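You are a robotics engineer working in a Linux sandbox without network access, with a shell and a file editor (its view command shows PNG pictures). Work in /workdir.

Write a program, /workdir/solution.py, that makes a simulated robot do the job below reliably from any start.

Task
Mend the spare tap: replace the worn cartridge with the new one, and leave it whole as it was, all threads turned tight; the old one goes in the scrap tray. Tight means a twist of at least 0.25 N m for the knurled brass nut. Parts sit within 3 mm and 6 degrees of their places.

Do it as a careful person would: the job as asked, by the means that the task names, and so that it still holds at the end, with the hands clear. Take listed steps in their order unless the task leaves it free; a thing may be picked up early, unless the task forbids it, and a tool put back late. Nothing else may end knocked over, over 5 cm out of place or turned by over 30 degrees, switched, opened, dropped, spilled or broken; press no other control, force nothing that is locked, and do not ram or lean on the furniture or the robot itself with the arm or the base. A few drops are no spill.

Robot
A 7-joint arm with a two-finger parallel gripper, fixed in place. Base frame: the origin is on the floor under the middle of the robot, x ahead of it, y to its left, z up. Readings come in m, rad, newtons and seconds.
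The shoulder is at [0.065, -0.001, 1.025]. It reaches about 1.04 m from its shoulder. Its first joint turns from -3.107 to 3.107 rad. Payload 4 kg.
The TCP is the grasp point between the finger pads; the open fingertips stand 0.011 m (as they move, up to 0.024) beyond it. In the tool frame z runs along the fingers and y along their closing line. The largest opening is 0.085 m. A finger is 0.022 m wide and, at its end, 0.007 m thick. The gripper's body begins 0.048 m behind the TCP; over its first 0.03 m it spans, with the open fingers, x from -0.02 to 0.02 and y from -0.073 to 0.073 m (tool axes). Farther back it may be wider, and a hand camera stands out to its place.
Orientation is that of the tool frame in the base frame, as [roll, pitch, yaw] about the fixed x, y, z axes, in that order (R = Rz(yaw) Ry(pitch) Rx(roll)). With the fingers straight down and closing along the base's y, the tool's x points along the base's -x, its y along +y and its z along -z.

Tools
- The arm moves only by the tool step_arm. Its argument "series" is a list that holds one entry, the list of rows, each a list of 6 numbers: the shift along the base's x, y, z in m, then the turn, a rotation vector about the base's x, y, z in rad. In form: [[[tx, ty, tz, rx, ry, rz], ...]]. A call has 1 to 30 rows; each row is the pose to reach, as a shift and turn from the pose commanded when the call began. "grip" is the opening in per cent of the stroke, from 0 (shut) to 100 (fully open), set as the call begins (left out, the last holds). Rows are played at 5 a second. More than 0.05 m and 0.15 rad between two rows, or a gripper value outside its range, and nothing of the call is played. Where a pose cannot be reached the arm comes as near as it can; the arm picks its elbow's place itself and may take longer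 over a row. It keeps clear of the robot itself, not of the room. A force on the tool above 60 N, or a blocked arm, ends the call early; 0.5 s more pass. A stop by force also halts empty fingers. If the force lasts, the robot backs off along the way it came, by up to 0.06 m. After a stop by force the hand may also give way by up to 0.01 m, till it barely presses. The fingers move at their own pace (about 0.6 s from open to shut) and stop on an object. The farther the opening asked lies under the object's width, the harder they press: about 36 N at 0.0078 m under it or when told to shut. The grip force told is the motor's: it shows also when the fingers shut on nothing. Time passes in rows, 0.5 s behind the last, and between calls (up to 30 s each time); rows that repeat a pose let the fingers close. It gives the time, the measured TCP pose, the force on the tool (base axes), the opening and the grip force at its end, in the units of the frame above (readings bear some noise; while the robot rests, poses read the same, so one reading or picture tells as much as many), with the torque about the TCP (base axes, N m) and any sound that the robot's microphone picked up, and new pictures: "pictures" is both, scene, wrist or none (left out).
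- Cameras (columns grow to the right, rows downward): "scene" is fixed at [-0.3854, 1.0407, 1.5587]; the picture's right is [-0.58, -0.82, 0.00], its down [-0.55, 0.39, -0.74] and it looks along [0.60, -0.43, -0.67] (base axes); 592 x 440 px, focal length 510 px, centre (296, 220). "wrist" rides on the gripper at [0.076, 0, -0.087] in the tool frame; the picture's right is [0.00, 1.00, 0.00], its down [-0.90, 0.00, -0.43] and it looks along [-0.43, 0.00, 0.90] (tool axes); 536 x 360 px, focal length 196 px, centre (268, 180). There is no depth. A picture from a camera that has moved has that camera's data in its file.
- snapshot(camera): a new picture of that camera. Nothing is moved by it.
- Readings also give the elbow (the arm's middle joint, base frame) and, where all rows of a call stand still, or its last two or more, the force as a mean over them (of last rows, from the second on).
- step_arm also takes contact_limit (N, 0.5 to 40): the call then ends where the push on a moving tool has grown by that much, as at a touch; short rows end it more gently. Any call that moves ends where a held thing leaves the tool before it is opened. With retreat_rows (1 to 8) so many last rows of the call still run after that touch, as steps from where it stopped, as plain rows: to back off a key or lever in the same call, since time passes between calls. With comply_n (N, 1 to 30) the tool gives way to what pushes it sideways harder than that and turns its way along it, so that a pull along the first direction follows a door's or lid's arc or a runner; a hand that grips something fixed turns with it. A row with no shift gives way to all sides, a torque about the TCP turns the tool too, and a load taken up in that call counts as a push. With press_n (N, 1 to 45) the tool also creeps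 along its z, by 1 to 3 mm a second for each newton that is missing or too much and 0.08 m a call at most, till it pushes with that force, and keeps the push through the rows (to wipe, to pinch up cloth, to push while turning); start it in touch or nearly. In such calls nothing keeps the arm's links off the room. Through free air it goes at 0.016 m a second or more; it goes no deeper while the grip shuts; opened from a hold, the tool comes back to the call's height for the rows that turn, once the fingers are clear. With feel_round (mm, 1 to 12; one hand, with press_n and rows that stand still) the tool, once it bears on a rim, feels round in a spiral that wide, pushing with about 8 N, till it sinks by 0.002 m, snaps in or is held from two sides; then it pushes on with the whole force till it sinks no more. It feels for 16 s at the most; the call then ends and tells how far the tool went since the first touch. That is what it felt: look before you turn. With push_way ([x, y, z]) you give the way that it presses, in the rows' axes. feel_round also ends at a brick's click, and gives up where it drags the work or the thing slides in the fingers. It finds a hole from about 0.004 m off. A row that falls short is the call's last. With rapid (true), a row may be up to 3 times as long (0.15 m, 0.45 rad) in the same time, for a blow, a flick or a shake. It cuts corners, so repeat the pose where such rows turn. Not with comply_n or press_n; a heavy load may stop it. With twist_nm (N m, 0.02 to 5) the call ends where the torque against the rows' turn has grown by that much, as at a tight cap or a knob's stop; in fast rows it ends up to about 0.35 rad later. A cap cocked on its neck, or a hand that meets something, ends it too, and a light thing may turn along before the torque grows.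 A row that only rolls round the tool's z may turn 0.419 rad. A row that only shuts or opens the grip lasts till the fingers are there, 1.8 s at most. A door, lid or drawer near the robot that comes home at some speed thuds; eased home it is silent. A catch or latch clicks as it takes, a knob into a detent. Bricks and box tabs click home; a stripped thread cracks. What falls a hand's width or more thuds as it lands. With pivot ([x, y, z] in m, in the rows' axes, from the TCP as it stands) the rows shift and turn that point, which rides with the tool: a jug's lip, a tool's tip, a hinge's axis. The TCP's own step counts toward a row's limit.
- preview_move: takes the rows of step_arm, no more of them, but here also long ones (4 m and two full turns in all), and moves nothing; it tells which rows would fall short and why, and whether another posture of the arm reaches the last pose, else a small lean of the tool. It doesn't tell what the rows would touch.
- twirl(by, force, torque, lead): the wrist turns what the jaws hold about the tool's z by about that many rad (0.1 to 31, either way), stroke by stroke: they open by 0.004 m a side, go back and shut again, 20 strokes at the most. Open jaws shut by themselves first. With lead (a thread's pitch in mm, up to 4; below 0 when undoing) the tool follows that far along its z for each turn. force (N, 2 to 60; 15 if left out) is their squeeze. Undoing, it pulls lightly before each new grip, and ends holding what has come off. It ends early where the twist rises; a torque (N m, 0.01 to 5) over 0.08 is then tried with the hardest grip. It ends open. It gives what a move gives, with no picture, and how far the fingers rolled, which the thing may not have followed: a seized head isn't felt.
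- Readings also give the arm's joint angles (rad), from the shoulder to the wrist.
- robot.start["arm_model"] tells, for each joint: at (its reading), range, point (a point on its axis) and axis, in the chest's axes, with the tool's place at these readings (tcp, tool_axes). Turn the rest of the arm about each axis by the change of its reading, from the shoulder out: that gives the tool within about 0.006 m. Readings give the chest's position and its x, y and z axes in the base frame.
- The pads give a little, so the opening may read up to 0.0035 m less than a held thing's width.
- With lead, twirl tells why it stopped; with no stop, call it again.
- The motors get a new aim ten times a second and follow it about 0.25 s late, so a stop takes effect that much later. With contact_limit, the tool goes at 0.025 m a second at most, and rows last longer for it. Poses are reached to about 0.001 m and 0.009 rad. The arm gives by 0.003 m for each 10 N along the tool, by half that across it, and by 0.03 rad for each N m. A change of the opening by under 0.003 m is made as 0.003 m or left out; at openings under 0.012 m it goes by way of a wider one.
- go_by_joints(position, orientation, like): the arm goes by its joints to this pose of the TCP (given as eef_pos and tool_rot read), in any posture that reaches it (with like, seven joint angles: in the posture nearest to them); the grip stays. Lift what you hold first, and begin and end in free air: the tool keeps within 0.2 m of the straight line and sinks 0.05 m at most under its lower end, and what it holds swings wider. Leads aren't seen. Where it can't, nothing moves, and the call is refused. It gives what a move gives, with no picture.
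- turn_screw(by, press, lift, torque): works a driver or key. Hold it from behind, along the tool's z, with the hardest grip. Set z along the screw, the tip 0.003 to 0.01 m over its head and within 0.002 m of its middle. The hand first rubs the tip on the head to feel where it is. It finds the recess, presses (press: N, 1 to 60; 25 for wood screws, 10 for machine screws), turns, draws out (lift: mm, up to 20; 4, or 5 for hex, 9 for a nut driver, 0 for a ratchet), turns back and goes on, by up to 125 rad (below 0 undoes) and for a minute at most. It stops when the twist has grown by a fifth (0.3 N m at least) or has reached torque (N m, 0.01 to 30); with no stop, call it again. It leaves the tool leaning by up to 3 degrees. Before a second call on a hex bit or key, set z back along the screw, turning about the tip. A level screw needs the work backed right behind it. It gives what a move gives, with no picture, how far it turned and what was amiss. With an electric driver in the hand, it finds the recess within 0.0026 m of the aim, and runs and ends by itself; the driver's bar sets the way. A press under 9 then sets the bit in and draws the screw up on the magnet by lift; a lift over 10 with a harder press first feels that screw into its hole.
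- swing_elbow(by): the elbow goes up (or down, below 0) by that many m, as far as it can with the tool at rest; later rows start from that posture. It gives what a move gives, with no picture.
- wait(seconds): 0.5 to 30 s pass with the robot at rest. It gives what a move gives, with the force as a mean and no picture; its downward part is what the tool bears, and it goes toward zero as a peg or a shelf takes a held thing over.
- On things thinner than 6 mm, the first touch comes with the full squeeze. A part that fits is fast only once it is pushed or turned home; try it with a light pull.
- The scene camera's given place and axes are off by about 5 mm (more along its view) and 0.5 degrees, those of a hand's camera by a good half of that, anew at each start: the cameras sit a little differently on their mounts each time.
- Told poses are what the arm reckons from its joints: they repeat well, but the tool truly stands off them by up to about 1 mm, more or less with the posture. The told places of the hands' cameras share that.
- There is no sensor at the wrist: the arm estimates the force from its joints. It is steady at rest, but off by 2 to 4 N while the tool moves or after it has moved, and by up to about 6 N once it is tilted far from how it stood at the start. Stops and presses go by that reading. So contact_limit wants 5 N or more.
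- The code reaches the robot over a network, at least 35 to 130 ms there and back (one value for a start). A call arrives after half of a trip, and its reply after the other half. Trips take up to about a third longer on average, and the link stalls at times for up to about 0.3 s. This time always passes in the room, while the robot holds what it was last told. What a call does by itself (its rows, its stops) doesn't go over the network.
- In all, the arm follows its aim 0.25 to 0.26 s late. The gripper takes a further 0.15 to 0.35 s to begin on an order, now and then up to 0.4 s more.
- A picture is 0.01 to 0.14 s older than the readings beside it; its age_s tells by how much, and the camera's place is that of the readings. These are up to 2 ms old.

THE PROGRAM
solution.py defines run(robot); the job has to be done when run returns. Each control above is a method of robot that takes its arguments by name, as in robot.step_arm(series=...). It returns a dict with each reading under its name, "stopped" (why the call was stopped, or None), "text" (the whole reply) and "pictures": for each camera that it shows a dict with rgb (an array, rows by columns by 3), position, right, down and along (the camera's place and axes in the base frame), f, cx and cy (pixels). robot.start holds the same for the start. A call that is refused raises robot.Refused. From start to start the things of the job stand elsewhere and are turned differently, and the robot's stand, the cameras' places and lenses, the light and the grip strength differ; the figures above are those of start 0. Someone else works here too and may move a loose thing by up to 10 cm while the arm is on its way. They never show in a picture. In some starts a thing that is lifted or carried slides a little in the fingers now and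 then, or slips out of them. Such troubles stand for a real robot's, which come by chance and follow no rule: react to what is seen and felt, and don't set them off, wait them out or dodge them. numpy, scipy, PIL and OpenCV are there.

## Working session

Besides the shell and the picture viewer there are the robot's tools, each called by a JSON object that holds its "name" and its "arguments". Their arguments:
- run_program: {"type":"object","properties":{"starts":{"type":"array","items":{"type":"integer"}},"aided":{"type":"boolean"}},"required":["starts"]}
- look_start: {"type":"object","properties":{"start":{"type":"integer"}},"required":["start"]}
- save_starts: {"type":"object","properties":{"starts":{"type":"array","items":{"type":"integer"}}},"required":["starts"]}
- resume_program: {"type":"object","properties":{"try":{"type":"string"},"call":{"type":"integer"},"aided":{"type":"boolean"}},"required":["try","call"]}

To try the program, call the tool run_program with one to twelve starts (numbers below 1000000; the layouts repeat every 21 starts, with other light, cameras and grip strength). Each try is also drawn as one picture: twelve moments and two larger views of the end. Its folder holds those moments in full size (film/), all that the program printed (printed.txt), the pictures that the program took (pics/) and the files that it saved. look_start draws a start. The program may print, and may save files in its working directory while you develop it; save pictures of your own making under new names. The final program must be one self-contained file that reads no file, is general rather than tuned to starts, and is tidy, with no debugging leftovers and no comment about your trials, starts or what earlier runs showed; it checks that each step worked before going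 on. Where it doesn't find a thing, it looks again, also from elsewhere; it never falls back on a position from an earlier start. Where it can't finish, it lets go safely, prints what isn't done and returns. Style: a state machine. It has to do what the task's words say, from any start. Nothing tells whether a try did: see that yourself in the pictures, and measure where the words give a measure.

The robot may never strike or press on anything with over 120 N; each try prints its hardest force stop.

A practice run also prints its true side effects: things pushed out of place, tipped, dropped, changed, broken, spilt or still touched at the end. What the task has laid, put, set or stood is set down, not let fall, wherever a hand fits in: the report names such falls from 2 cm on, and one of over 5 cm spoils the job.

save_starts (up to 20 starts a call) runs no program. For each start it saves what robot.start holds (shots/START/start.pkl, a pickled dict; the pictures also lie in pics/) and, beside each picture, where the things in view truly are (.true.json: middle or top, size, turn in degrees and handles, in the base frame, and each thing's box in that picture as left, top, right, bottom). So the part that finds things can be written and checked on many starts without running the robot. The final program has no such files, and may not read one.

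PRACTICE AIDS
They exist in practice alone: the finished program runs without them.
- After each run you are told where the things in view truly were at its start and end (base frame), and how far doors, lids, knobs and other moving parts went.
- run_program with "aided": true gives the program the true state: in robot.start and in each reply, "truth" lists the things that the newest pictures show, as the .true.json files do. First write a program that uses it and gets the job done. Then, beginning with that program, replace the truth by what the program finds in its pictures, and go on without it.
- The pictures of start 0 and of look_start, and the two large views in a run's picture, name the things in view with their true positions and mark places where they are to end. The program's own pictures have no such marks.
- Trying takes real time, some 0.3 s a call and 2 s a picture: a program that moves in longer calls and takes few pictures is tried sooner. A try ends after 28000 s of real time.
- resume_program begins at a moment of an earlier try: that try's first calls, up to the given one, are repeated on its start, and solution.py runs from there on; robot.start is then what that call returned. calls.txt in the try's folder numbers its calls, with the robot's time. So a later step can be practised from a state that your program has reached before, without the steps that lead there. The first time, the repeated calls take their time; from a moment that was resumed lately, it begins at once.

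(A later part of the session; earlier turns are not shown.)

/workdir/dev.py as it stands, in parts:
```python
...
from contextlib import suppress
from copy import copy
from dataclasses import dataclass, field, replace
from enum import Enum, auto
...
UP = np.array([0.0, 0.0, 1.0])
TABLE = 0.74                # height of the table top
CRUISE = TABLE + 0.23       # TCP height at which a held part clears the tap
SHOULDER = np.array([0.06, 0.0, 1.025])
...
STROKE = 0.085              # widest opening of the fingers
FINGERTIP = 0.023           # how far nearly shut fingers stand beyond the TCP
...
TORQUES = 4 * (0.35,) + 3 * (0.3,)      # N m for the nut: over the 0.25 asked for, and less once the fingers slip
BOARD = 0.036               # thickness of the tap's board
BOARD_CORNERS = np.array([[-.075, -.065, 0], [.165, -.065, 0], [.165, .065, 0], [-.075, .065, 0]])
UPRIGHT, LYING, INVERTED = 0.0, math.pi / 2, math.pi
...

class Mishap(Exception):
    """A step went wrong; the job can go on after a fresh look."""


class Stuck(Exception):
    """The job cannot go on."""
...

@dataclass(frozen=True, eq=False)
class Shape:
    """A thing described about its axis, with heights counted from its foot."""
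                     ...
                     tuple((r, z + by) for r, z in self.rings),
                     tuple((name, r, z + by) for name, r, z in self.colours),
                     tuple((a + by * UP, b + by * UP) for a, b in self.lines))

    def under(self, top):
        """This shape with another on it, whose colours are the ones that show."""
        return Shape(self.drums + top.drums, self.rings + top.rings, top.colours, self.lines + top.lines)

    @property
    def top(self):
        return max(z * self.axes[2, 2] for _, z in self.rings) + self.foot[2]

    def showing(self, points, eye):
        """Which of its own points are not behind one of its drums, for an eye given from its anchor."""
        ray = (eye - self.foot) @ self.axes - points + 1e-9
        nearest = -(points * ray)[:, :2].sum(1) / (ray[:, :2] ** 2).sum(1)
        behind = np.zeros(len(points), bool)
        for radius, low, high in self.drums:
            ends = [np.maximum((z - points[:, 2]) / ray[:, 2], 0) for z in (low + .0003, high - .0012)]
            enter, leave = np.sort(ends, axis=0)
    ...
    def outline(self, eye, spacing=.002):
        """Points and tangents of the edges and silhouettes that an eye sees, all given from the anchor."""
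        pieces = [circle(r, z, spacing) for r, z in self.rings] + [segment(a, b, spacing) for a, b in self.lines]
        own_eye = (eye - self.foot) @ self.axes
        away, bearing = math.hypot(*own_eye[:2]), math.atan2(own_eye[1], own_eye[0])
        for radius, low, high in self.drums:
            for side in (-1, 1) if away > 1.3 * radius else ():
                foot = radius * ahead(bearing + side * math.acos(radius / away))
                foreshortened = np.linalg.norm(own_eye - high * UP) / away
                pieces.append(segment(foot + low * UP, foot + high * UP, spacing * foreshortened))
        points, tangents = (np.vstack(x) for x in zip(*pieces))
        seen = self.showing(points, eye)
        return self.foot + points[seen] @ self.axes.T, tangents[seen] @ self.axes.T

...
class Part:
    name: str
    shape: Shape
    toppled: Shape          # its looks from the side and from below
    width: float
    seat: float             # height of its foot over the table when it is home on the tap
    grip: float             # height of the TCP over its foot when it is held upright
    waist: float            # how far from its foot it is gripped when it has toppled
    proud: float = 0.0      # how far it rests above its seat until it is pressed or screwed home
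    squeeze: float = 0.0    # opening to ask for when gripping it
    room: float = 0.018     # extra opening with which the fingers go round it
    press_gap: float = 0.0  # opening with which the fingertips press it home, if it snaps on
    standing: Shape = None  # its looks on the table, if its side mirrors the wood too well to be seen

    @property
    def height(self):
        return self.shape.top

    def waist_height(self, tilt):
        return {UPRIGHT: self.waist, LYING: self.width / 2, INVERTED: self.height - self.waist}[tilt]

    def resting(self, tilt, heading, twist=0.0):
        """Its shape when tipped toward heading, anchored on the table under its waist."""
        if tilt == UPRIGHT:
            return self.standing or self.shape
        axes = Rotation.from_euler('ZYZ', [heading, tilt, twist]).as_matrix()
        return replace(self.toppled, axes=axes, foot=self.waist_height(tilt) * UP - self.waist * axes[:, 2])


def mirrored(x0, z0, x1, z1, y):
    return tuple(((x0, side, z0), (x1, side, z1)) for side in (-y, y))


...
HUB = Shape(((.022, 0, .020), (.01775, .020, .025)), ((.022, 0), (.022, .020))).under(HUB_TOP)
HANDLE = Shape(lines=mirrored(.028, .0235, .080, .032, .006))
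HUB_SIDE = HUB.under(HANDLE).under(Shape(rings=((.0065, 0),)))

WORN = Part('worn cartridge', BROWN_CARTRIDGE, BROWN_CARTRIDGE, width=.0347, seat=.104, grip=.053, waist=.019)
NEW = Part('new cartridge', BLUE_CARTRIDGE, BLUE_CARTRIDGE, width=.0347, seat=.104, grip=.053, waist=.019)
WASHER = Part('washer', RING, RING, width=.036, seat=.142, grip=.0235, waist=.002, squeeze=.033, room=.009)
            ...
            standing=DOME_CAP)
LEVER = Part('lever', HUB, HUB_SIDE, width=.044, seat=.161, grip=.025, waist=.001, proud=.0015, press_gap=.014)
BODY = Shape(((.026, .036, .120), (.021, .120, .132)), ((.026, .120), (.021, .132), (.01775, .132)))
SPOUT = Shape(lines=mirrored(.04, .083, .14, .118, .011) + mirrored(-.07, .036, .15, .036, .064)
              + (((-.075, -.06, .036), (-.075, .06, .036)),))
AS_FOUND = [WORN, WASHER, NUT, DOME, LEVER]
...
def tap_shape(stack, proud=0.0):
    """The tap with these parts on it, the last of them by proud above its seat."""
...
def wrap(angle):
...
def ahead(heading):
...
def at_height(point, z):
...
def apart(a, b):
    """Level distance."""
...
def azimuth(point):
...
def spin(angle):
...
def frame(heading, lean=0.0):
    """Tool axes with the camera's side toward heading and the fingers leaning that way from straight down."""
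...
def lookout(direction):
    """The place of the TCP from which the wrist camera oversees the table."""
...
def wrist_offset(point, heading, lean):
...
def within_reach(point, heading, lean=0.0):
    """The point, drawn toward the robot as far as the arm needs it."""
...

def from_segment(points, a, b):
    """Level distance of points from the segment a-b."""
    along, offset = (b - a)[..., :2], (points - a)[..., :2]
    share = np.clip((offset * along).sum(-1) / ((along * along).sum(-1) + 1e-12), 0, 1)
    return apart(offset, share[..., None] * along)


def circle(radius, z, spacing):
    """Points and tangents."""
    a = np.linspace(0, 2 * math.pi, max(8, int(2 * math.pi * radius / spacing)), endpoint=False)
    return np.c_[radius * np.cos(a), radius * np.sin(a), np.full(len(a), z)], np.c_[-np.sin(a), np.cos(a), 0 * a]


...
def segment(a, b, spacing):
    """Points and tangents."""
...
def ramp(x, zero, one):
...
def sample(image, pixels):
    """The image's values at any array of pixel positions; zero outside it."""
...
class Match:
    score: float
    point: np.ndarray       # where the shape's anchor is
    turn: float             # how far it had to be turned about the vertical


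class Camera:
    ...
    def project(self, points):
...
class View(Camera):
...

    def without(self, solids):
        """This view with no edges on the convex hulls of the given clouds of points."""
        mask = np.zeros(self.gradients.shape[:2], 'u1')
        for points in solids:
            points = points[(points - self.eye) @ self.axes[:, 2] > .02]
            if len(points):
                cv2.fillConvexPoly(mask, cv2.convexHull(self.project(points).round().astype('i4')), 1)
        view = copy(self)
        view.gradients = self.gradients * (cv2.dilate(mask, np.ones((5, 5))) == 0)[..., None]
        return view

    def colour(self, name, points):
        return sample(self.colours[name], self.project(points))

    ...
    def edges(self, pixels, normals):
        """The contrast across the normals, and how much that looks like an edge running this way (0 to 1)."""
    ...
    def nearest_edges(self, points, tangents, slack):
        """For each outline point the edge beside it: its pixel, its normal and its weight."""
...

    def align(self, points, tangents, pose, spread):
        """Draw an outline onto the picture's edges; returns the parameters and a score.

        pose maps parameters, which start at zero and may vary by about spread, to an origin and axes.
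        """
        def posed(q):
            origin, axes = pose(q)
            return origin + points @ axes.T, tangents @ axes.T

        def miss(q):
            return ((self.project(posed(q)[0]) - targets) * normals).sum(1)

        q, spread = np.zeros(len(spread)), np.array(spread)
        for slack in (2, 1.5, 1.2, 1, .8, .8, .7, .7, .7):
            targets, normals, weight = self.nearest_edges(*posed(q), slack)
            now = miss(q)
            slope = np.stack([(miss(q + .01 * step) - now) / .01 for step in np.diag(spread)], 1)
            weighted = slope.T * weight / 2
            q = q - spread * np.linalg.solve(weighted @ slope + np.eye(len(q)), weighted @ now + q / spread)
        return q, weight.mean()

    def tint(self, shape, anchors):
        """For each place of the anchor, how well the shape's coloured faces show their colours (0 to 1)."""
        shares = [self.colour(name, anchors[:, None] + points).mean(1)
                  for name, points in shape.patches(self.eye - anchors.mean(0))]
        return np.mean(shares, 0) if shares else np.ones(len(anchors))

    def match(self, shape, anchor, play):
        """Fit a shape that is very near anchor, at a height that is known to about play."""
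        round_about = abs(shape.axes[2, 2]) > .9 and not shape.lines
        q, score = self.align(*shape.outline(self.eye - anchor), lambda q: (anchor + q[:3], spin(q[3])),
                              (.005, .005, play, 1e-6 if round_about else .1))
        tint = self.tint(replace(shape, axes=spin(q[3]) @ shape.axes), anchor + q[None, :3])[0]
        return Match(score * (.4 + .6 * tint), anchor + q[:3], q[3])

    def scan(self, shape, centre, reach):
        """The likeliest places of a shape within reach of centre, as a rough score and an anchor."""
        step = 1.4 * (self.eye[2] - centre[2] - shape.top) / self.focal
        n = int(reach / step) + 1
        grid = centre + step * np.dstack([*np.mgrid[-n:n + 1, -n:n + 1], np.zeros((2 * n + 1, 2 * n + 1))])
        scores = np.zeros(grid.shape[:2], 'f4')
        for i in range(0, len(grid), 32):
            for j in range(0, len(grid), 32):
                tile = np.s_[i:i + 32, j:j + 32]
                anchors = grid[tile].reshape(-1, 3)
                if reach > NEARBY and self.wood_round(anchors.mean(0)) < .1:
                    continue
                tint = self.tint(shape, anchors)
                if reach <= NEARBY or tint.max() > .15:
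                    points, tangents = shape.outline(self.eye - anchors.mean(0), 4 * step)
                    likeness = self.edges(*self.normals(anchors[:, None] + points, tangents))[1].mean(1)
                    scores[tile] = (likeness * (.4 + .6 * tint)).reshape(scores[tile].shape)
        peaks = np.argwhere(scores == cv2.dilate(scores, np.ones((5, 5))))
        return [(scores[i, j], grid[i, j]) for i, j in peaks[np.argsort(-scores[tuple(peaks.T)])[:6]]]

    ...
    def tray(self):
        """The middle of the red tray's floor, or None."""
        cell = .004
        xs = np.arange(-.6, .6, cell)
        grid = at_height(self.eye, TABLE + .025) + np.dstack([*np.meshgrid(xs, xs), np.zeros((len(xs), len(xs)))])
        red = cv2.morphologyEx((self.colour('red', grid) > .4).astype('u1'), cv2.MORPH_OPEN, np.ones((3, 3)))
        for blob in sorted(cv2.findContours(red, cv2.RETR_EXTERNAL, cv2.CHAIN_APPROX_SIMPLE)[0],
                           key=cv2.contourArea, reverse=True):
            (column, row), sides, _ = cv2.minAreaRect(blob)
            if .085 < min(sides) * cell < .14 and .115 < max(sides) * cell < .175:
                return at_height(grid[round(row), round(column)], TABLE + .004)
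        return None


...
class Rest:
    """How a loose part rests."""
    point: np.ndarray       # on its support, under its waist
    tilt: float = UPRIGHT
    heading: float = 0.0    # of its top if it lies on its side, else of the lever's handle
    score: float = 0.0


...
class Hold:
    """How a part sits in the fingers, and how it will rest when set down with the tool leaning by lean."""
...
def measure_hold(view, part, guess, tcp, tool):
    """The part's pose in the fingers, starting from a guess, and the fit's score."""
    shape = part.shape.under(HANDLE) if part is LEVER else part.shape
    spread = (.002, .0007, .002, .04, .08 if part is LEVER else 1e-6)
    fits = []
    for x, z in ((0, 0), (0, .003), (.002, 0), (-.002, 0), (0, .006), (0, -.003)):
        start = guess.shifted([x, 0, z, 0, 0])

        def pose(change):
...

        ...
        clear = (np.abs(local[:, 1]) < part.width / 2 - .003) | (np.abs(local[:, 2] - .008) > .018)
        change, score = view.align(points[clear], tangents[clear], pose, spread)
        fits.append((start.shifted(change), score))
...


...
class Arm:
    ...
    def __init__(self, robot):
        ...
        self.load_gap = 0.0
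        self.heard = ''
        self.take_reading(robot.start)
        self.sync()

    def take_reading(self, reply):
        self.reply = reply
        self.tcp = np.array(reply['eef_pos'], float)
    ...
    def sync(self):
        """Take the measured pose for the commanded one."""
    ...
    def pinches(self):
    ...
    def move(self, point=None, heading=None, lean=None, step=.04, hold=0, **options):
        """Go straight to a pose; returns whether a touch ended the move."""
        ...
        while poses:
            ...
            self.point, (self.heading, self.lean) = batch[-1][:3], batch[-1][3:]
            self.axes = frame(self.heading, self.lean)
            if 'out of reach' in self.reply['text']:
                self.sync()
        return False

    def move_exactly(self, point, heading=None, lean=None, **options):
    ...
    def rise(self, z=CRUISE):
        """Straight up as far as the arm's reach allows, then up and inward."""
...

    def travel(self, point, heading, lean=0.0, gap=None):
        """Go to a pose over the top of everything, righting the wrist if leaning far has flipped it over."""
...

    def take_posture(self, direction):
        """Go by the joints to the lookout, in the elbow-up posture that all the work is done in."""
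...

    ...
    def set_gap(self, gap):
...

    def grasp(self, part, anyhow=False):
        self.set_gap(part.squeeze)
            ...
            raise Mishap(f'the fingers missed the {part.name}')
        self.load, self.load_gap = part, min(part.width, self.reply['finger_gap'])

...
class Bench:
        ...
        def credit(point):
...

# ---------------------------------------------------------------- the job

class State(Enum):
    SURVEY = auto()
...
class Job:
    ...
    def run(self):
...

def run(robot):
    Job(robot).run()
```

View /workdir/tmp/o.png

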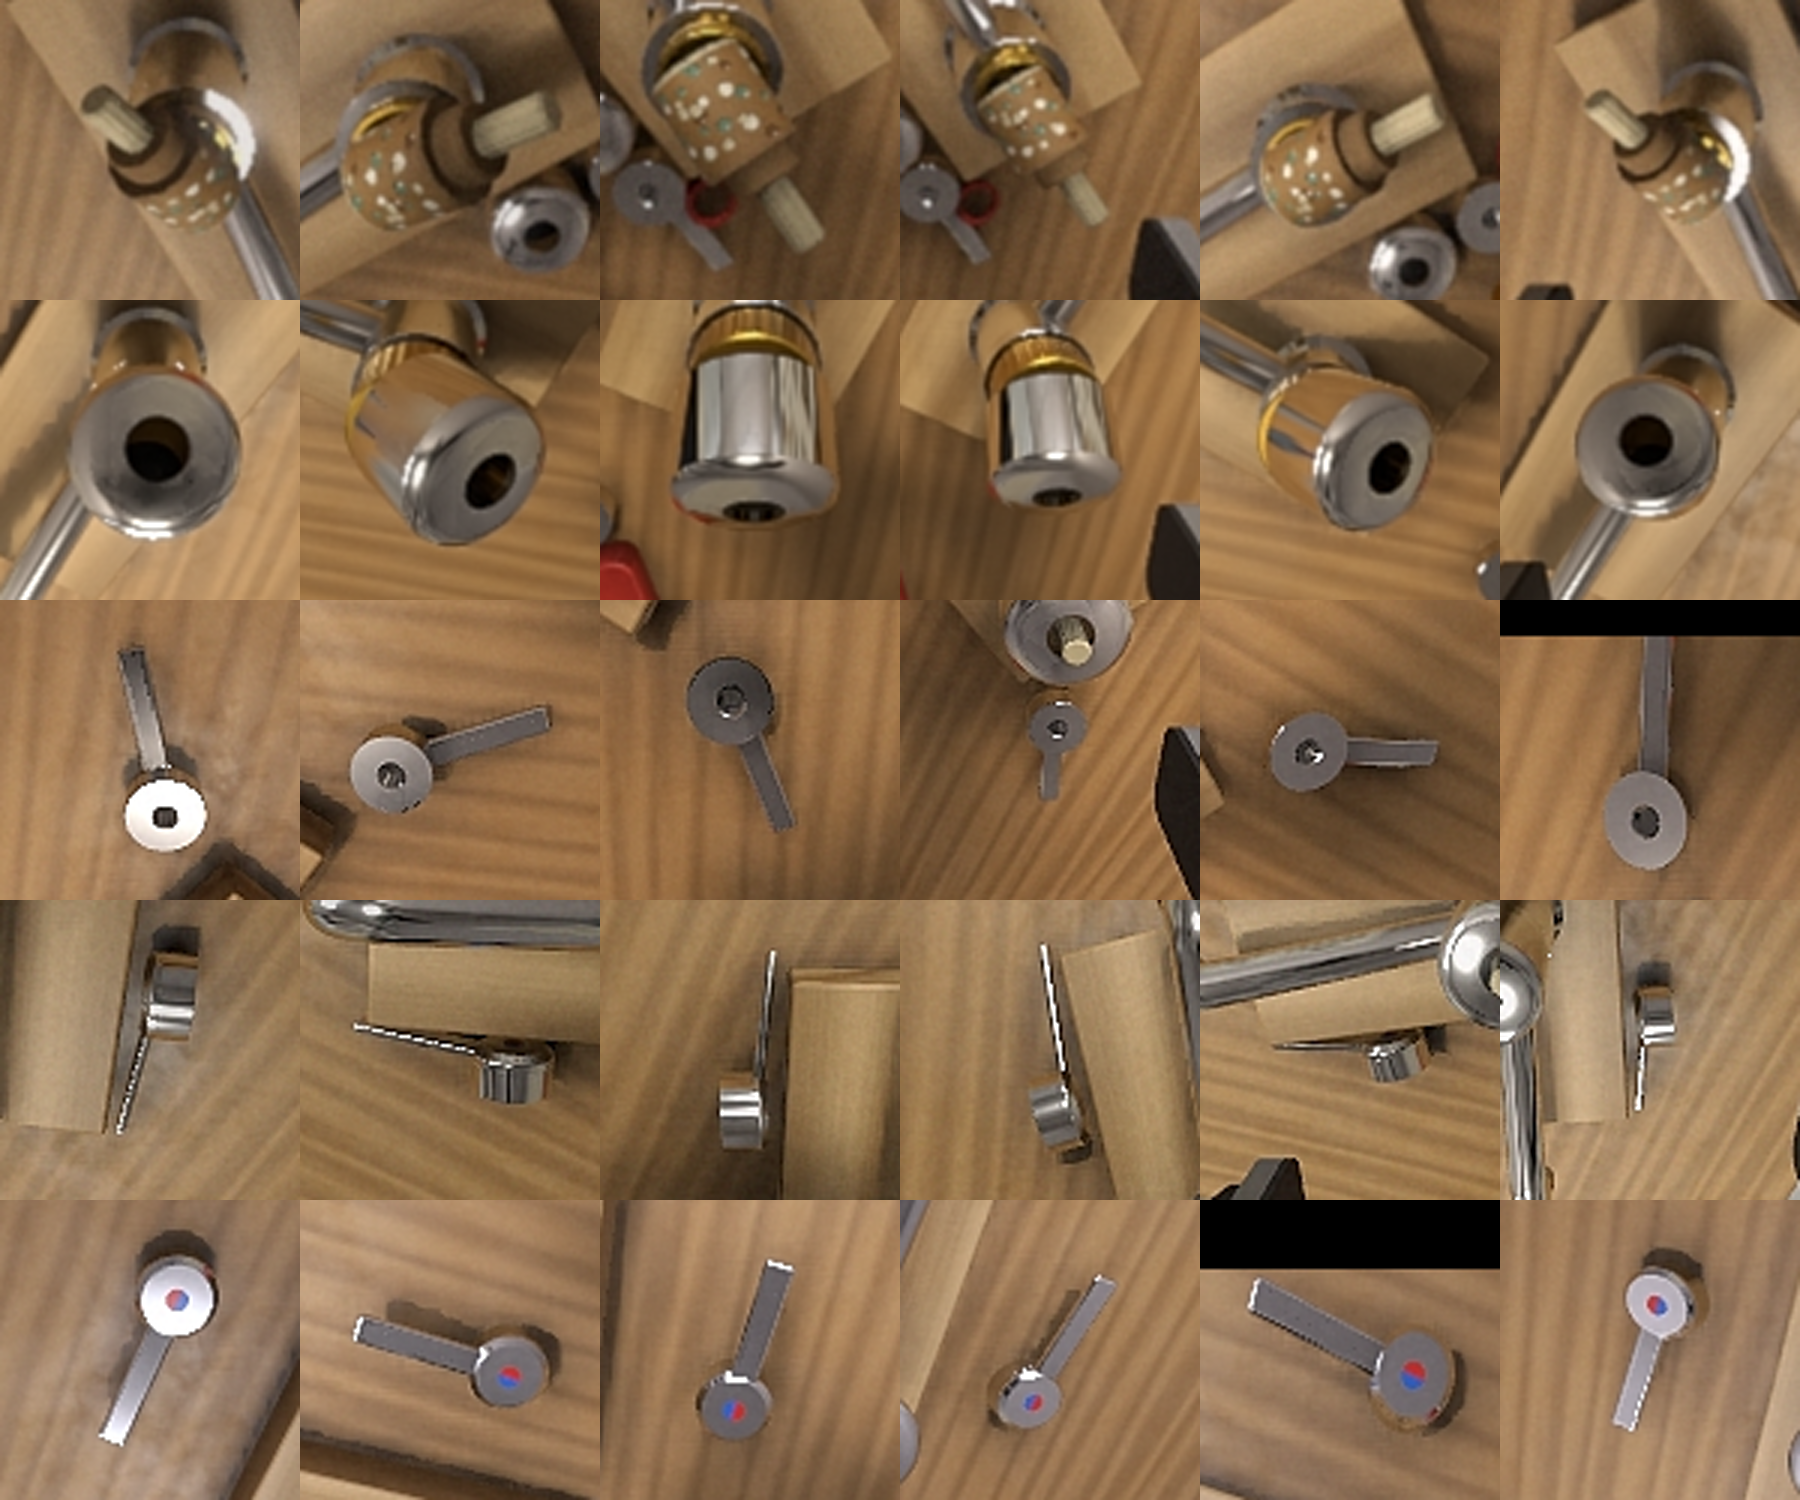

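```bash
cd /workdir; cat > tmp/mk6.py <<'E'
s=open('dev_v5.py').read()
def rep(a,b,n=1):
    global s
    assert s.count(a)==n,(s.count(a),a)
    s=s.replace(a,b)
def between(a,b,new):
    global s
    assert s.count(a)==1,(s.count(a),a)
    i=s.index(a); j=s.index(b,i)
    s=s[:i]+new+s[j:]

rep("from copy import copy\n","from copy import copy\n")
between("BOARD = 0.036","\n\nclass Mishap",'''BOARD = 0.04                # thickness of the tap's board
BOARD_MIDDLE, BOARD_HALVES = np.array([.045, 0, 0]), np.array([.12, .065])      # from the tap's axis, x along the spout
APPROACH = 0.05             # the last stretch of the hand's way to a part, which runs along the fingers
STEEPEST = 1.2              # lean of the hand at which its body still clears the table
CROWDED = 0.015             # with less room than this the hand feels its way down
CERTAIN = 0.42              # score of a match that ends a search
SURE = 0.30                 # from which a match is believed
LIKELY = 0.24               # from which it is worth a closer look
FAINT = 0.18                # and from which it confirms what is already known
NEARBY = 0.015              # how far round its known place a close look searches for a thing
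''')

# ---- shapes
rep('''    @property
    def top(self):
        return max(z * self.axes[2, 2] for _, z in self.rings) + self.foot[2]
''','''    def turned(self, axes, pivot=0.0):
        """This shape with the given axes, anchored on its own axis at the height pivot."""
        return replace(self, axes=axes, foot=-pivot * axes[:, 2])

    @property
    def top(self):
        return max(z for _, z in self.rings)

    def curves(self, spacing):
        return [circle(r, z, spacing) for r, z in self.rings] + [segment(a, b, spacing) for a, b in self.lines]

    def cloud(self):
        """Points of all its edges, given from the anchor."""
        return self.foot + np.vstack([points for points, _ in self.curves(.008)]) @ self.axes.T
''')
rep('''        pieces = [circle(r, z, spacing) for r, z in self.rings] + [segment(a, b, spacing) for a, b in self.lines]
        own_eye''','''        pieces = self.curves(spacing)
        own_eye''')
between("    shape: Shape\n","    width: float",'''    shape: Shape            # its looks from above, leaving out the lever's handle
    whole: Shape            # and from any side
''')
rep("    waist: float            # how far from its foot it is gripped when it has toppled\n",
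    "    waist: float            # how far its middle is from its foot\n")
between("    def waist_height(self, tilt):","\n\ndef mirrored","")
rep('''        return self.shape.top

''','''        return self.shape.top
''')
rep("HUB_SIDE = HUB.under(HANDLE).under(Shape(rings=((.0065, 0),)))",
    "HUB_SIDE = HUB.under(HANDLE).under(Shape(rings=((.0065, 0),), colours=HUB.colours + (('grey', .014, 0),)))")
rep("seat=.104, grip=.053, waist=.019)","seat=.104, grip=.053, waist=.021)",2)
rep("grip=.025, waist=.001,","grip=.025, waist=.012,")
rep("BODY = Shape(((.026, .036, .120),","BODY = Shape(((.026, BOARD, .120),")
rep('''mirrored(-.07, .036, .15, .036, .064)
              + (((-.075, -.06, .036), (-.075, .06, .036)),))''','''mirrored(-.07, BOARD, .15, BOARD, .064)
              + (((-.075, -.06, BOARD), (-.075, .06, BOARD)),))''')

# ---- geometry
between("def from_segment(points, a, b):","def circle(",'''def strain(point, heading, lean):
    """How near a pose brings the elbow and the wrist to their ends, or the wrist to flipping over; 0 if far."""
    upper_arm, forearm = .421, .314
    wrist = wrist_offset(point, heading, lean)
    stretch = np.linalg.norm(wrist)
    droop = math.acos(np.clip((forearm ** 2 + stretch ** 2 - upper_arm ** 2) / (2 * forearm * stretch), -1, 1))
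    slope = math.asin(wrist[2] / stretch) - droop
    along = math.cos(slope) * ahead(azimuth(SHOULDER + wrist)) + math.sin(slope) * UP
    bend = math.acos(np.clip(along @ frame(heading, lean)[:, 2], -1, 1))
    return 5 * max(stretch - .70, .31 - stretch, 0) + .3 * max(bend - 1.8, 0) + .04 * max(.5 - bend, 0)


def hand(gap):
    """The hand, its camera and the wrist as balls in the tool's frame: middles and radii."""
    side, tip = gap / 2, math.sqrt(.0575 ** 2 - (gap / 2 - .0055) ** 2) - .033
    balls = [(x, side + .0035, tip - back, .0035) for x in (-.008, .008) for back in (.003, .013, .023)]
    balls += [(x, side + out, tip - back, .009) for x in (-.009, .009) for out, back in ((.006, .039), (.022, .05))]
    balls += [(0, .05, -.066, .021), (0, .017, -.073, .026), (.076, .025, -.08, .028)]
    balls += [(0, 0, -back, .05) for back in (.115, .16, .21, .26, .31)]
    balls = np.array([(x, way * y, z, radius) for x, y, z, radius in balls for way in (-1, 1)])
    return balls[:, :3], balls[:, 3]


def way_out(tool):
    """Stations of the hand's way from a part: back along the fingers and then straight up."""
    back = -APPROACH * tool[:, 2]
    return np.vstack([np.outer([0, 1 / 3, 2 / 3], back), back + np.outer([0, .025, .05, .08, .12], UP)])[:, None]


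def beyond(*excesses):
    """The distance from a solid, given how far a point is outside it in each of its directions."""
    return np.sqrt(sum(np.maximum(x, 0) ** 2 for x in excesses)) + np.minimum(np.max(excesses, 0), 0)


def off_segment(points, a, b):
    """The offsets of points from the segment a-b, taken from where it passes nearest as seen from above."""
    along, offset = b - a, points - a
    share = (offset * along)[..., :2].sum(-1) / ((along * along)[..., :2].sum(-1) + 1e-12)
    return offset - share.clip(0, 1)[..., None] * along


def from_segment(points, a, b):
    """Level distance of points from the segment a-b."""
    return apart(off_segment(points, a, b), 0)


''')

# ---- seeing
between("    def without(self, solids):","    def colour(self, name, points):",'''    def softened(self):
        """This view with broader edges, for rough matches."""
        view = copy(self)
        view.gradients = cv2.GaussianBlur(self.gradients, (0, 0), 1)
        return view

    def shows(self, points):
        """Which points are in the picture and not behind the open fingers."""
        x, y = np.moveaxis((self.project(points) - self.centre) / self.centre, -1, 0)
        return (np.abs(x) < .97) & (y > -.95) & (y < np.where(np.abs(x) < .19, .6, .2))

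    def clear_of(self, clouds):
        """A map that is 0 on the convex hulls of the given clouds of points and 1 elsewhere."""
        clear = np.ones(self.gradients.shape[:2], 'f4')
        for points in clouds:
            if self.shows(points).any():
                cv2.fillConvexPoly(clear, cv2.convexHull(self.project(points).round().astype('i4')), 0)
        return cv2.erode(clear, np.ones((5, 5)))

    def new_edges(self, earlier):
        """A map of the edges that an earlier view from the same place did not have (0 to 1)."""
        square = at_height(self.eye, TABLE + BOARD / 2) + circle(.1, 0, .1)[0][:8:2]
        warp = cv2.getPerspectiveTransform(*(view.project(square).astype('f4') for view in (earlier, self)))
        now, then = (np.sqrt(view.gradients[..., 0] + view.gradients[..., 2]) for view in (self, earlier))
        then = cv2.warpPerspective(then, warp, now.shape[::-1], borderMode=cv2.BORDER_REPLICATE)
        return ramp(now - cv2.dilate(then, np.ones((3, 3))), .015, .07)

''')
between("    def align(self, points, tangents, pose, spread):","    def tint(self, shape, anchors):","")
between('''        round_about = abs(shape.axes[2, 2])''','''    def scan(self, shape, centre, reach):''','''        shift, (score,) = align([(self, *shape.outline(self.eye - anchor))], lambda q: (anchor + q, np.eye(3)),
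                                (.005, .005, play))
        return Match(score * self.tint(shape, anchor + shift[None])[0], anchor + shift)

    def rough_scores(self, shape, anchors, spacing):
        """How well a shape fits at each of several anchors that are close together."""
        points, tangents = shape.outline(self.eye - anchors.mean(0), spacing)
        pixels, normals = self.normals(anchors.mean(0) + points, tangents)
        shifts = self.project(anchors) - self.project(anchors.mean(0))
        return self.edges(pixels + shifts[:, None], normals)[1].mean(1) * self.tint(shape, anchors)

''')
rep('''        """For each place of the anchor, how well the shape's coloured faces show their colours (0 to 1)."""''',
    '''        """For each place of the anchor, how well the shape's coloured faces show their colours (0.4 to 1)."""''')
rep("        return np.mean(shares, 0) if shares else np.ones(len(anchors))","        return .4 + .6 * np.mean(shares, 0) if shares else np.ones(len(anchors))")
rep("tint.max() > .15:","tint.max() > .49:")
rep("(likeness * (.4 + .6 * tint)).reshape","(likeness * tint).reshape")
rep("    turn: float             # how far it had to be turned about the vertical\n","")
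rep('''        """The middle of the red tray's floor, or None."""''','''        """The corners of the red tray's rim, or None."""''')
between("            (column, row), sides, _ = cv2.minAreaRect(blob)","@dataclass\nclass Hold:",'''            box = cv2.minAreaRect(blob)
            if .085 < min(box[1]) * cell < .14 and .115 < max(box[1]) * cell < .175:
                return grid[0, 0] + cell * np.c_[cv2.boxPoints(box), np.zeros(4)]
        return None


def align(sights, pose, spread):
    """Draw outlines onto the edges of pictures; returns the parameters and each sight's score.

    A sight is a view with the points and tangents of the outline in it.
    pose maps parameters, which start at zero and may vary by about spread, to an origin and axes.
    """
    q, spread = np.zeros(len(spread)), np.array(spread)
    for slack in (2, 1.5, 1.2, 1, .8, .8, .7, .7, .7):
        poses = [pose(q)] + [pose(q + .01 * step) for step in np.diag(spread)]
        stiffness, pull, scores = np.eye(len(q)), q / spread, []
        for view, points, tangents in sights:
            posed = np.array([origin + points @ axes.T for origin, axes in poses])
            targets, normals, weight = view.nearest_edges(posed[0], tangents @ poses[0][1].T, slack)
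            misses = ((view.project(posed) - targets) * normals).sum(-1)
            slope = (misses[1:] - misses[0]) / .01
            stiffness, pull = stiffness + slope * weight / 2 @ slope.T, pull + slope * weight / 2 @ misses[0]
            scores.append(weight.mean())
        q = q - spread * np.linalg.solve(stiffness, pull)
    return q, scores


@dataclass
class Rest:
    """How a loose part rests."""
    foot: np.ndarray
    axes: np.ndarray = field(default_factory=lambda: np.eye(3))     # x runs along the lever's handle
    score: float = 0.0

    @property
    def tilt(self):
        return math.acos(np.clip(self.axes[2, 2], -1, 1))

    def middle(self, part):
        return self.foot + part.waist * self.axes[:, 2]

    def cloud(self, part):
        return self.foot + part.whole.turned(self.axes).cloud()


def find_standing(view, part, centre, reach, credit=lambda point: 1):
    """The likeliest place near centre at which a part stands upright; credit weighs the places."""
    shape = part.standing or part.shape
    matches = [view.match(shape, anchor, .002 if part in (NEW, WORN) else .001)
               for _, anchor in view.scan(shape, centre, reach)]
    rest = max((Rest(found.point, score=found.score * credit(found.point)) for found in matches),
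               key=lambda rest: rest.score)
    if part is LEVER:
        rest.axes = spin(view.heading(HANDLE, rest.foot))
    return rest


def attitudes(steepest):
    """Axes whose z points every way up to a tilt."""
    for tilt in np.arange(0, steepest + .01, math.pi / 12):
        for heading in np.linspace(0, 2 * math.pi, max(1, round(24 * math.sin(tilt))), endpoint=False):
            yield Rotation.from_euler('ZY', [heading, tilt]).as_matrix()


def refine(views, shape, waist, rest):
    """The pose near a given one in which a shape fits all the views best."""
    for _ in range(2):
        middle, start = rest.foot + waist * rest.axes[:, 2], shape.turned(rest.axes, waist)
        q, scores = align([(view, *start.outline(view.eye - middle, .003)) for view in views],
                          lambda q: (middle + q[:3], Rotation.from_rotvec(q[3:]).as_matrix()), 3 * [.005] + 3 * [.15])
        axes = Rotation.from_rotvec(q[3:]).as_matrix() @ rest.axes
        foot = middle + q[:3] - waist * axes[:, 2]
        rest = Rest(foot, axes, np.mean([score * view.tint(shape.turned(axes), foot[None])[0]
                                         for view, score in zip(views, scores)]))
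    return rest


def handle_poses(views, hub, possible):
    """The poses of the whole lever that go with a pose of its hub, for the hub either way up."""
    for axes in (hub.axes, hub.axes * [1, -1, -1]):
        foot = hub.middle(LEVER) - LEVER.waist * axes[:, 2]
        rests = filter(possible, (Rest(foot, axes @ spin(twist)) for twist in np.arange(0, 2 * math.pi, .07)))
        yield from sorted(rests, key=lambda rest: -sum(view.rough_scores(HANDLE.turned(rest.axes), foot[None], .005)[0]
                                                       for view in views))[:1]


def find_anyhow(views, part, centre, possible):
    """The likeliest pose of a part whose middle is within 2 cm of centre, among those that are possible."""
    soft, body = [view.softened() for view in views], replace(part.whole, lines=())
    grid = centre + .004 * np.mgrid[-5:6, -5:6, -5:6].reshape(3, -1).T
    rough = []
    for axes in attitudes(math.pi / 2 if part is WASHER else math.pi):
        shape = body.turned(axes, part.waist)
        anchors = grid[grid[:, 2] + shape.cloud()[:, 2].min() > TABLE - .006]
        if len(anchors):
            scores = sum(view.rough_scores(shape, anchors, .005) for view in soft)
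            rough.append(Rest(anchors[scores.argmax()] + shape.foot, axes, scores.max()))
    rests = [refine(views, body, part.waist, rest) for rest in sorted(rough, key=lambda rest: -rest.score)[:12]]
    if part is LEVER:
        rests = [refine(views, part.whole, part.waist, rest)
                 for hub in rests for rest in handle_poses(soft, hub, possible)]
    return max(filter(possible, rests), key=lambda rest: rest.score, default=Rest(centre))


def straightened(part, rest):
    """The pose with what are only errors of measurement taken out: a slight tilt, or a dip into the table."""
    if rest.tilt < (.27 if part is WASHER else .13):
        rest = Rest(rest.middle(part) - part.waist * UP, spin(math.atan2(*rest.axes[1::-1, 0])), rest.score)
    return replace(rest, foot=rest.foot + max(TABLE - rest.cloud(part)[:, 2].min(), 0) * UP)


def changed_places(views, earlier_views, part, cells, known):
    """The places over cells where something like the part has turned up, likeliest first, but for known clouds."""
    places = np.vstack([cells + height * UP for height in (.004, .014, .026, .042, .056)])
    votes, voters = 0, .7
    for view, earlier in zip(views, earlier_views):
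        news, clear = view.new_edges(earlier), view.clear_of(known)
        colour = part.whole.colours[0][0]
        if colour in ('red', 'blue', 'brass'):
            news = news * (.3 + .7 * cv2.dilate(view.colours[colour], np.ones((3, 3))))
        blur = .012 * view.focal / (view.eye[2] - TABLE)
        news, clear = (sample(cv2.GaussianBlur(x, (0, 0), blur), view.project(places)) for x in (news * clear, clear))
        weight = clear * view.shows(places)
        votes, voters = votes + weight * np.sqrt(news / (clear + .05)), voters + weight
    votes /= voters
    while votes.max() > .2:
        place = places[votes.argmax()]
        yield place
        votes *= apart(places, place) > .035


''')
rep('''    tilt: float = UPRIGHT
    toppled: bool = False   # it was taken up from its side or its head
''','''    toppled: bool = False   # it did not stand upright when it was taken
''')
rep("        change, score = view.align(points[clear], tangents[clear], pose, spread)","        change, (score,) = align([(view, points[clear], tangents[clear])], pose, spread)")

# ---- moving
rep('''        self.heard = ''
        self.take_reading(robot.start)''','''        self.heard = ''
        self.fell_short = False  # of a pose, since it last took its posture
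        self.take_reading(robot.start)''')
rep('''            self.axes = frame(self.heading, self.lean)
            if 'out of reach' in self.reply['text']:
                self.sync()
''','''            self.axes = frame(self.heading, self.lean)
            if 'out of reach' in self.reply['text']:
                self.fell_short = True
                self.sync()
''')
between("    def travel(self, point, heading, lean=0.0, gap=None):","    def take_posture(self, direction):",'''    def go_over(self, point, heading, lean=0.0, gap=None):
        """Go to where a pose is straight below, over the top of everything; returns the heading taken for it."""
        heading = azimuth(point) + wrap(heading - azimuth(point))
        for first in (True, False):
            if apart(point, self.point) > .02 or abs(heading - self.heading) + abs(lean - self.lean) > .2:
                self.rise()
                self.move(within_reach(at_height(point, max(point[2], CRUISE)), heading, lean), heading, lean, gap=gap)
            if not (first and lean < .2 and self.wrist_bend < 0):
                break
            self.straighten_up()
        return heading

    def travel(self, point, heading, lean=0.0, gap=None):
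        """Go to a pose, or as near as the arm reaches, over the top of everything."""
        point = within_reach(point, heading, lean)
        self.move(point, self.go_over(point, heading, lean, gap), lean, hold=1, gap=gap)

    def straighten_up(self):
        """Take the usual posture again, as leaning far may have flipped the wrist or swung the elbow."""
        self.rise()
        self.move(lookout(azimuth(self.point)))
        self.take_posture(azimuth(self.point))

''')
rep('''                break
        self.sync()

    def roll(''','''                break
        self.fell_short = False
        self.sync()

    def roll(''')
between("    def grasp(self, part, anyhow=False):","        self.load, self.load_gap =",'''    def grasp(self, part, tolerance=.003):
        self.set_gap(part.squeeze)
        if not self.pinches() or abs(self.reply['finger_gap'] - part.width) > tolerance:
            raise Mishap(f'the fingers missed the {part.name}')
''')

# ---- bench
between("@dataclass\nclass Grasp:","# ---------------------------------------------------------------- the job",open('tmp/bench6.py').read())
between("class State(Enum):","def run(robot):",open('tmp/job6.py').read())
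open('dev.py','w').write(s)
E
cat > tmp/bench6.py <<'E'
@dataclass
class Grasp:
    tcp: np.ndarray
    heading: float
    lean: float
    gap: float              # the opening with which to go round the part
    hold: Hold
    cost: float             # of the regrasps that have to follow and of a poor grip, in m of room
    tolerance: float = .003  # by how much the opening may then differ from the part's width


def upright_grasps(part, rest, heading, lean):
    """The grasps of a standing part from a given side."""
    twist = wrap(math.atan2(*rest.axes[1::-1, 0]) - heading) if part is LEVER else 0
    if lean < 0 or abs(math.sin(twist)) > .65:
        return
    foot = np.array([0, 0, part.grip])
    if lean:
        corner_to_foot = [min(.007, .75 * part.height), 0, -min(part.grip - FINGERTIP, .012)]
        foot = np.array([-.011, 0, FINGERTIP]) + frame(0, lean).T @ corner_to_foot
    for room, cost in ((part.room, 0), (.007, .008)):
        yield Grasp(rest.foot - frame(heading, lean) @ foot, heading, lean, part.width + room, Hold(foot, lean, twist),
                    cost + .04 * bool(lean) + .02 * lean + .015 * abs(twist))


def toppled_grasps(part, rest, heading, lean):
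    """The grasps of a toppled part from a given side, each with the lean that brings it nearest to upright."""
    tool = frame(heading, lean)
    handle, _, axis = (tool.T @ rest.axes).T
    by_its_ends = abs(axis[1]) > .71
    upright_at = math.atan2(axis[0], -axis[2])
    quarters = math.ceil((upright_at - STEEPEST - .2) / (math.pi / 2))
    ideal = upright_at - quarters * math.pi / 2
    if by_its_ends:
        quarters, ideal = 2, lean
    release, grip = min(ideal, STEEPEST), part.waist
    if part is LEVER and not by_its_ends and abs(handle[1]) > .65:
        grip = .001
    if part is LEVER and (handle[2] < -.5 or (axis[2] < -.5 if grip < part.waist else quarters % 2)):
        return
    middle = rest.foot + grip * rest.axes[:, 2]
    across = (rest.foot + part.shape.turned(rest.axes).cloud() - middle) @ tool[:, 1]
    middle, span = middle + (across.min() + across.max()) / 2 * tool[:, 1], np.ptp(across)
    up = frame(0, release)[2]
    lowest = ((rest.cloud(part) - middle) @ tool @ up).min()
    twist = math.atan2(*(frame(0, release) @ handle)[1::-1])
    steps = min(abs(quarters), 1) * by_its_ends + bool(release > .2) if part is WORN else 1 + abs(quarters)
    cost = .04 * steps + .03 * abs(math.sin(2 * math.asin(axis[1]))) + .05 * (ideal - release) + .01 * abs(lean)
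    for depth, shallow in ((.012, 0), (.017, .01), (.021, .025)):
        pads = np.array([0, 0, depth])
        for room, narrow in ((.018, 0), (.009, .008)):
            if span + .006 < STROKE:
                yield Grasp(middle - tool @ pads, heading, lean, min(span + room, STROKE),
                            Hold(pads + lowest * up, release, twist, toppled=True), cost + shallow + narrow,
                            .003 + abs(span - part.width))


class Bench:
    """What is known of where things are, and where the hand has room."""
    CELL = .005

    def __init__(self):
        self.tap = None         # the tap's axis, at table height
        self.spout = None       # the spout's heading
        self.handle = None      # the lever's heading while it is on the tap
        self.tray = None        # the corners of its rim
        self.stack = list(AS_FOUND)
        self.loose = {}         # how each part rests that is off the tap
        self.misses = []        # places where the part in work could not be gripped or set down
        self.bumps = []         # headings from which the hand could not get at it
        xs = np.arange(-1.2, 1.2, self.CELL)
        self.cells = np.dstack([*np.meshgrid(xs, xs), np.full((len(xs), len(xs)), TABLE)])
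        self.bare = np.zeros(self.cells.shape[:2], bool)
        self.from_edge = None   # maps of the distance from the table's edge
        self.from_tall = None   # and from unknown things on it, which may be tall

    @property
    def tray_floor(self):
        return at_height(self.tray.mean(0), TABLE + .004)

    def distances(self, free):
        return cv2.distanceTransform(free.astype('u1'), cv2.DIST_L2, 5) * self.CELL

    def read(self, chart, points):
        return sample(chart, (points[..., :2] - self.cells[0, 0, :2]) / self.CELL)

    def chart_table(self, views):
        bare = np.any([view.colour('wood', self.cells) > .55 for view in views], 0).astype('u1')
        self.bare = cv2.morphologyEx(bare, cv2.MORPH_CLOSE, np.ones((3, 3))) > 0
        broad = cv2.morphologyEx(self.bare.astype('u1'), cv2.MORPH_OPEN, np.ones((7, 7)))
        rim = max(cv2.findContours(broad, cv2.RETR_EXTERNAL, cv2.CHAIN_APPROX_SIMPLE)[0], key=cv2.contourArea)
        table = cv2.fillConvexPoly(np.zeros_like(bare), cv2.convexHull(rim), 1) > 0
        self.bare &= table
        self.from_edge = self.distances(table)
        unknown = table & ~self.bare & (apart(self.cells, self.loose[NEW].foot) > .12) & (self.from_things() > .04)
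        self.from_tall = self.distances(cv2.morphologyEx(unknown.astype('u1'), cv2.MORPH_OPEN, np.ones((7, 7))) == 0)

    def from_board(self, points):
        """Level distance."""
        local = (points - self.tap) @ spin(self.spout) - BOARD_MIDDLE
        return beyond(*np.moveaxis(np.abs(local[..., :2]) - BOARD_HALVES, -1, 0))

    def from_things(self, but=None):
        """A map of the level distance from the nearest known thing."""
        return np.min([self.from_board(self.cells), apart(self.cells, self.tray_floor) - .06]
                      + [from_segment(self.cells, a, b) - half - rounding
                         for a, b, half, _, rounding in self.bars(but)], 0)

    def bars(self, but=None):
        """The known things as solids round segments: two ends, half the breadth, half the height and a rounding."""
        spout = [self.tap + x * ahead(self.spout) + z * UP for x, z in ((.02, .076), (.15, .12), (.168, .112))]
        bars = [(spout[0], spout[1], 0, 0, .012), (spout[2], spout[2], .013, .02, 0)]
        bars += 2 * [] + [(self.tap + (low + high) / 2 * UP,) * 2 + (radius, (high - low) / 2, 0)
                          for radius, low, high in tap_shape(self.stack).drums]
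        rim = at_height(self.tap, TABLE + .015)[2] * UP + self.tray * [1, 1, 0]
        bars += [(rim[i - 1], rim[i], .002, .015, 0) for i in range(4)]
        for part, rest in self.loose.items():
            if part is not but:
                ends = [rest.foot + z * rest.axes[:, 2] for z in (0, part.height)]
                bars.append((*ends, part.width / 2, max(part.height, part.width * math.sin(rest.tilt) / 2), 0))
                if part is LEVER:
                    bars.append((ends[1], ends[1] + .08 * rest.axes[:, 0], 0, 0, .012))
        return bars

    def room(self, points, radii, bars):
        """How far balls are from the nearest thing; they may graze the table and the top of the board."""
        a, b, half, tall, rounding = (np.array(column) for column in zip(*bars))
        offsets = off_segment(points[..., None, :], a, b)
        things = (beyond(apart(offsets, 0) - half, np.abs(offsets[..., 2]) - tall) - rounding).min(-1) - radii
        height = points[..., 2] - radii - TABLE + .0025
        board = np.maximum(self.from_board(points) - radii, 20 * (height - BOARD))
        return np.min([things, board, 20 * height, self.read(self.from_tall, points) - radii + .2 * height - .02], 0)

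    def hand_room(self, tcp, heading, lean, gap, bars):
        """The least room that the hand has on its way to or from a pose."""
        tool, (middles, radii) = frame(heading, lean), hand(gap)
        return self.room(tcp + middles @ tool.T + way_out(tool), radii, bars).min()

    def over_tap(self, point):
        return apart(point, self.tap) < .045 and point[2] > TABLE + .1

    def seats(self, part, rest):
        """Whether the part sits straight on the tap."""
        return (rest.tilt == 0 and apart(rest.foot, self.tap) < .004
                and -.004 < rest.foot[2] - TABLE - part.seat < part.proud + .004)

    def find(self, views, part, centre):
        """The likeliest pose of a part near centre that does not sink it into the table or the tap."""
        def possible(rest):
            cloud = rest.cloud(part)
            heights = cloud[:, 2] - TABLE
            if self.over_tap(rest.middle(part)):
                return rest.middle(part)[2] > TABLE + part.seat + part.waist - .004
            sunk = np.minimum(np.maximum(self.from_board(cloud), heights - BOARD), heights).min() < -.007
            return not sunk and heights.min() < BOARD + .015 and apart(cloud, self.tap).min() > .02

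        rest = find_anyhow(views, part, centre, possible)
        if rest.score > LIKELY and np.abs(rest.middle(part) - centre).max() > .012:
            rest = max(rest, find_anyhow(views, part, rest.middle(part), possible), key=lambda rest: rest.score)
        return straightened(part, rest)

    def best_grasp(self, part):
        """Straight from above and roomy if it can be, and the room that the hand has for it."""
        rest, bars = self.loose[part], self.bars(part)
        outward, cloud = azimuth(rest.foot), rest.cloud(part)
        square = math.atan2(*rest.axes[1::-1, 2 if .5 < rest.tilt < 2.6 or rest.tilt and part is not LEVER else 0])
        turns = [*np.linspace(-2.2, 2.2, 23)] + [np.clip(wrap(square + k * math.pi / 2 - outward), -2.85, 2.85)
                                                 for k in range(4)]
        leans = (0,) if self.over_tap(rest.middle(part)) else (-.37, -.18, 0, *np.arange(.3, STEEPEST + .01, .1))
        grasps = [grasp for lean in leans for turn in turns
                  for grasp in (toppled_grasps if rest.tilt else upright_grasps)(part, rest, outward + turn, lean)]

        def price(grasp):
            return (grasp.cost + strain(grasp.tcp, grasp.heading, grasp.lean) + .002 * abs(grasp.heading - outward)
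                    + .05 * sum(abs(wrap(grasp.heading - bump)) < .4 for bump in self.bumps))

        best = (-math.inf, None, None)
        for grasp in sorted(grasps, key=price):
            if ease(math.inf) - price(grasp) < best[0]:
                break
            shut = min(grasp.gap - .007, part.width)
            room = min(self.hand_room(grasp.tcp, grasp.heading, grasp.lean, gap, bars) for gap in (grasp.gap, shut))
            if grasp.lean:
                clear = self.room(cloud + way_out(frame(grasp.heading, grasp.lean)), 0, bars).min(1)
                room = min(room, clear.min() if clear.min() < min(clear[0], 0) else room)
            best = max(best, (ease(room) - price(grasp), grasp, room), key=lambda option: option[0])
        if best[1] is None or best[2] < -.003:
            raise Stuck(f'the fingers cannot get at the {part.name}')
        return best[1:]

    def best_heading(self, part, hold, foot, bars):
        """How well a held part can be set down at foot, and the hand's heading for it."""
        def worth(heading):
            tcp = hold.tcp(foot, heading)
            room = self.hand_room(tcp, heading, hold.lean, min(part.width + part.room, STROKE), bars)
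            if part is LEVER:
                handle = foot + np.outer([.045, .08], ahead(heading + hold.twist)) + .02 * UP
                room = min(room, self.room(handle, .01, bars).min())
            return ease(room) - strain(tcp, heading, hold.lean) - .002 * abs(heading - azimuth(foot))

        return max((worth(heading), heading) for heading in azimuth(foot) + np.linspace(-2.1, 2.1, 13))

    def free_spot(self, part, hold, near):
        """A roomy place on the bare table, well away from its edge, and the hand's heading for it."""
        room = np.minimum(self.distances(self.bare), self.from_things(part))
        from_tap = from_segment(self.cells, self.tap, self.tap + .17 * ahead(self.spout))
        radius = apart(self.cells, SHOULDER)
        worth = (np.min([room, from_tap - .05, self.from_tall - .05], 0).clip(max=.09 if part is LEVER else .065)
                 + .25 * self.from_edge.clip(max=.24) - .03 * apart(self.cells, near) - .1 * (radius - .62).clip(0))
        usable = (radius < .68) & (radius > .36) & (room > .04)
        for miss in self.misses:
            usable &= apart(self.cells, miss) > .06
        spots, worth = self.cells[::4, ::4][usable[::4, ::4]], worth[::4, ::4][usable[::4, ::4]]
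        bars, best = self.bars(part), (-math.inf, -math.inf, None, None)
        for i in np.argsort(-worth):
            if worth[i] + ease(math.inf) - .004 < best[0]:
                break
            fitness, heading = self.best_heading(part, hold, spots[i], bars)
            best = max(best, (worth[i] + fitness, fitness, spots[i], heading), key=lambda option: option[0])
        if best[1] < -.04:
            raise Stuck(f'there is no room to set the {part.name} down')
        return best[2:]


def ease(room):
    """What the hand's room is worth: up to 3 cm of it count, the first few mm of it most."""
    return min(12 * room - .06, 2 * room - .01, room + .005, .035)


E
python3 - <<'E'
s=open('/workdir/dev_v5.py').read()
s=s[s.index("class State(Enum):"):s.index("def run(robot):")]
open('/workdir/tmp/job5.py','w').write(s)
E
echo ok
```

```text
ok
```

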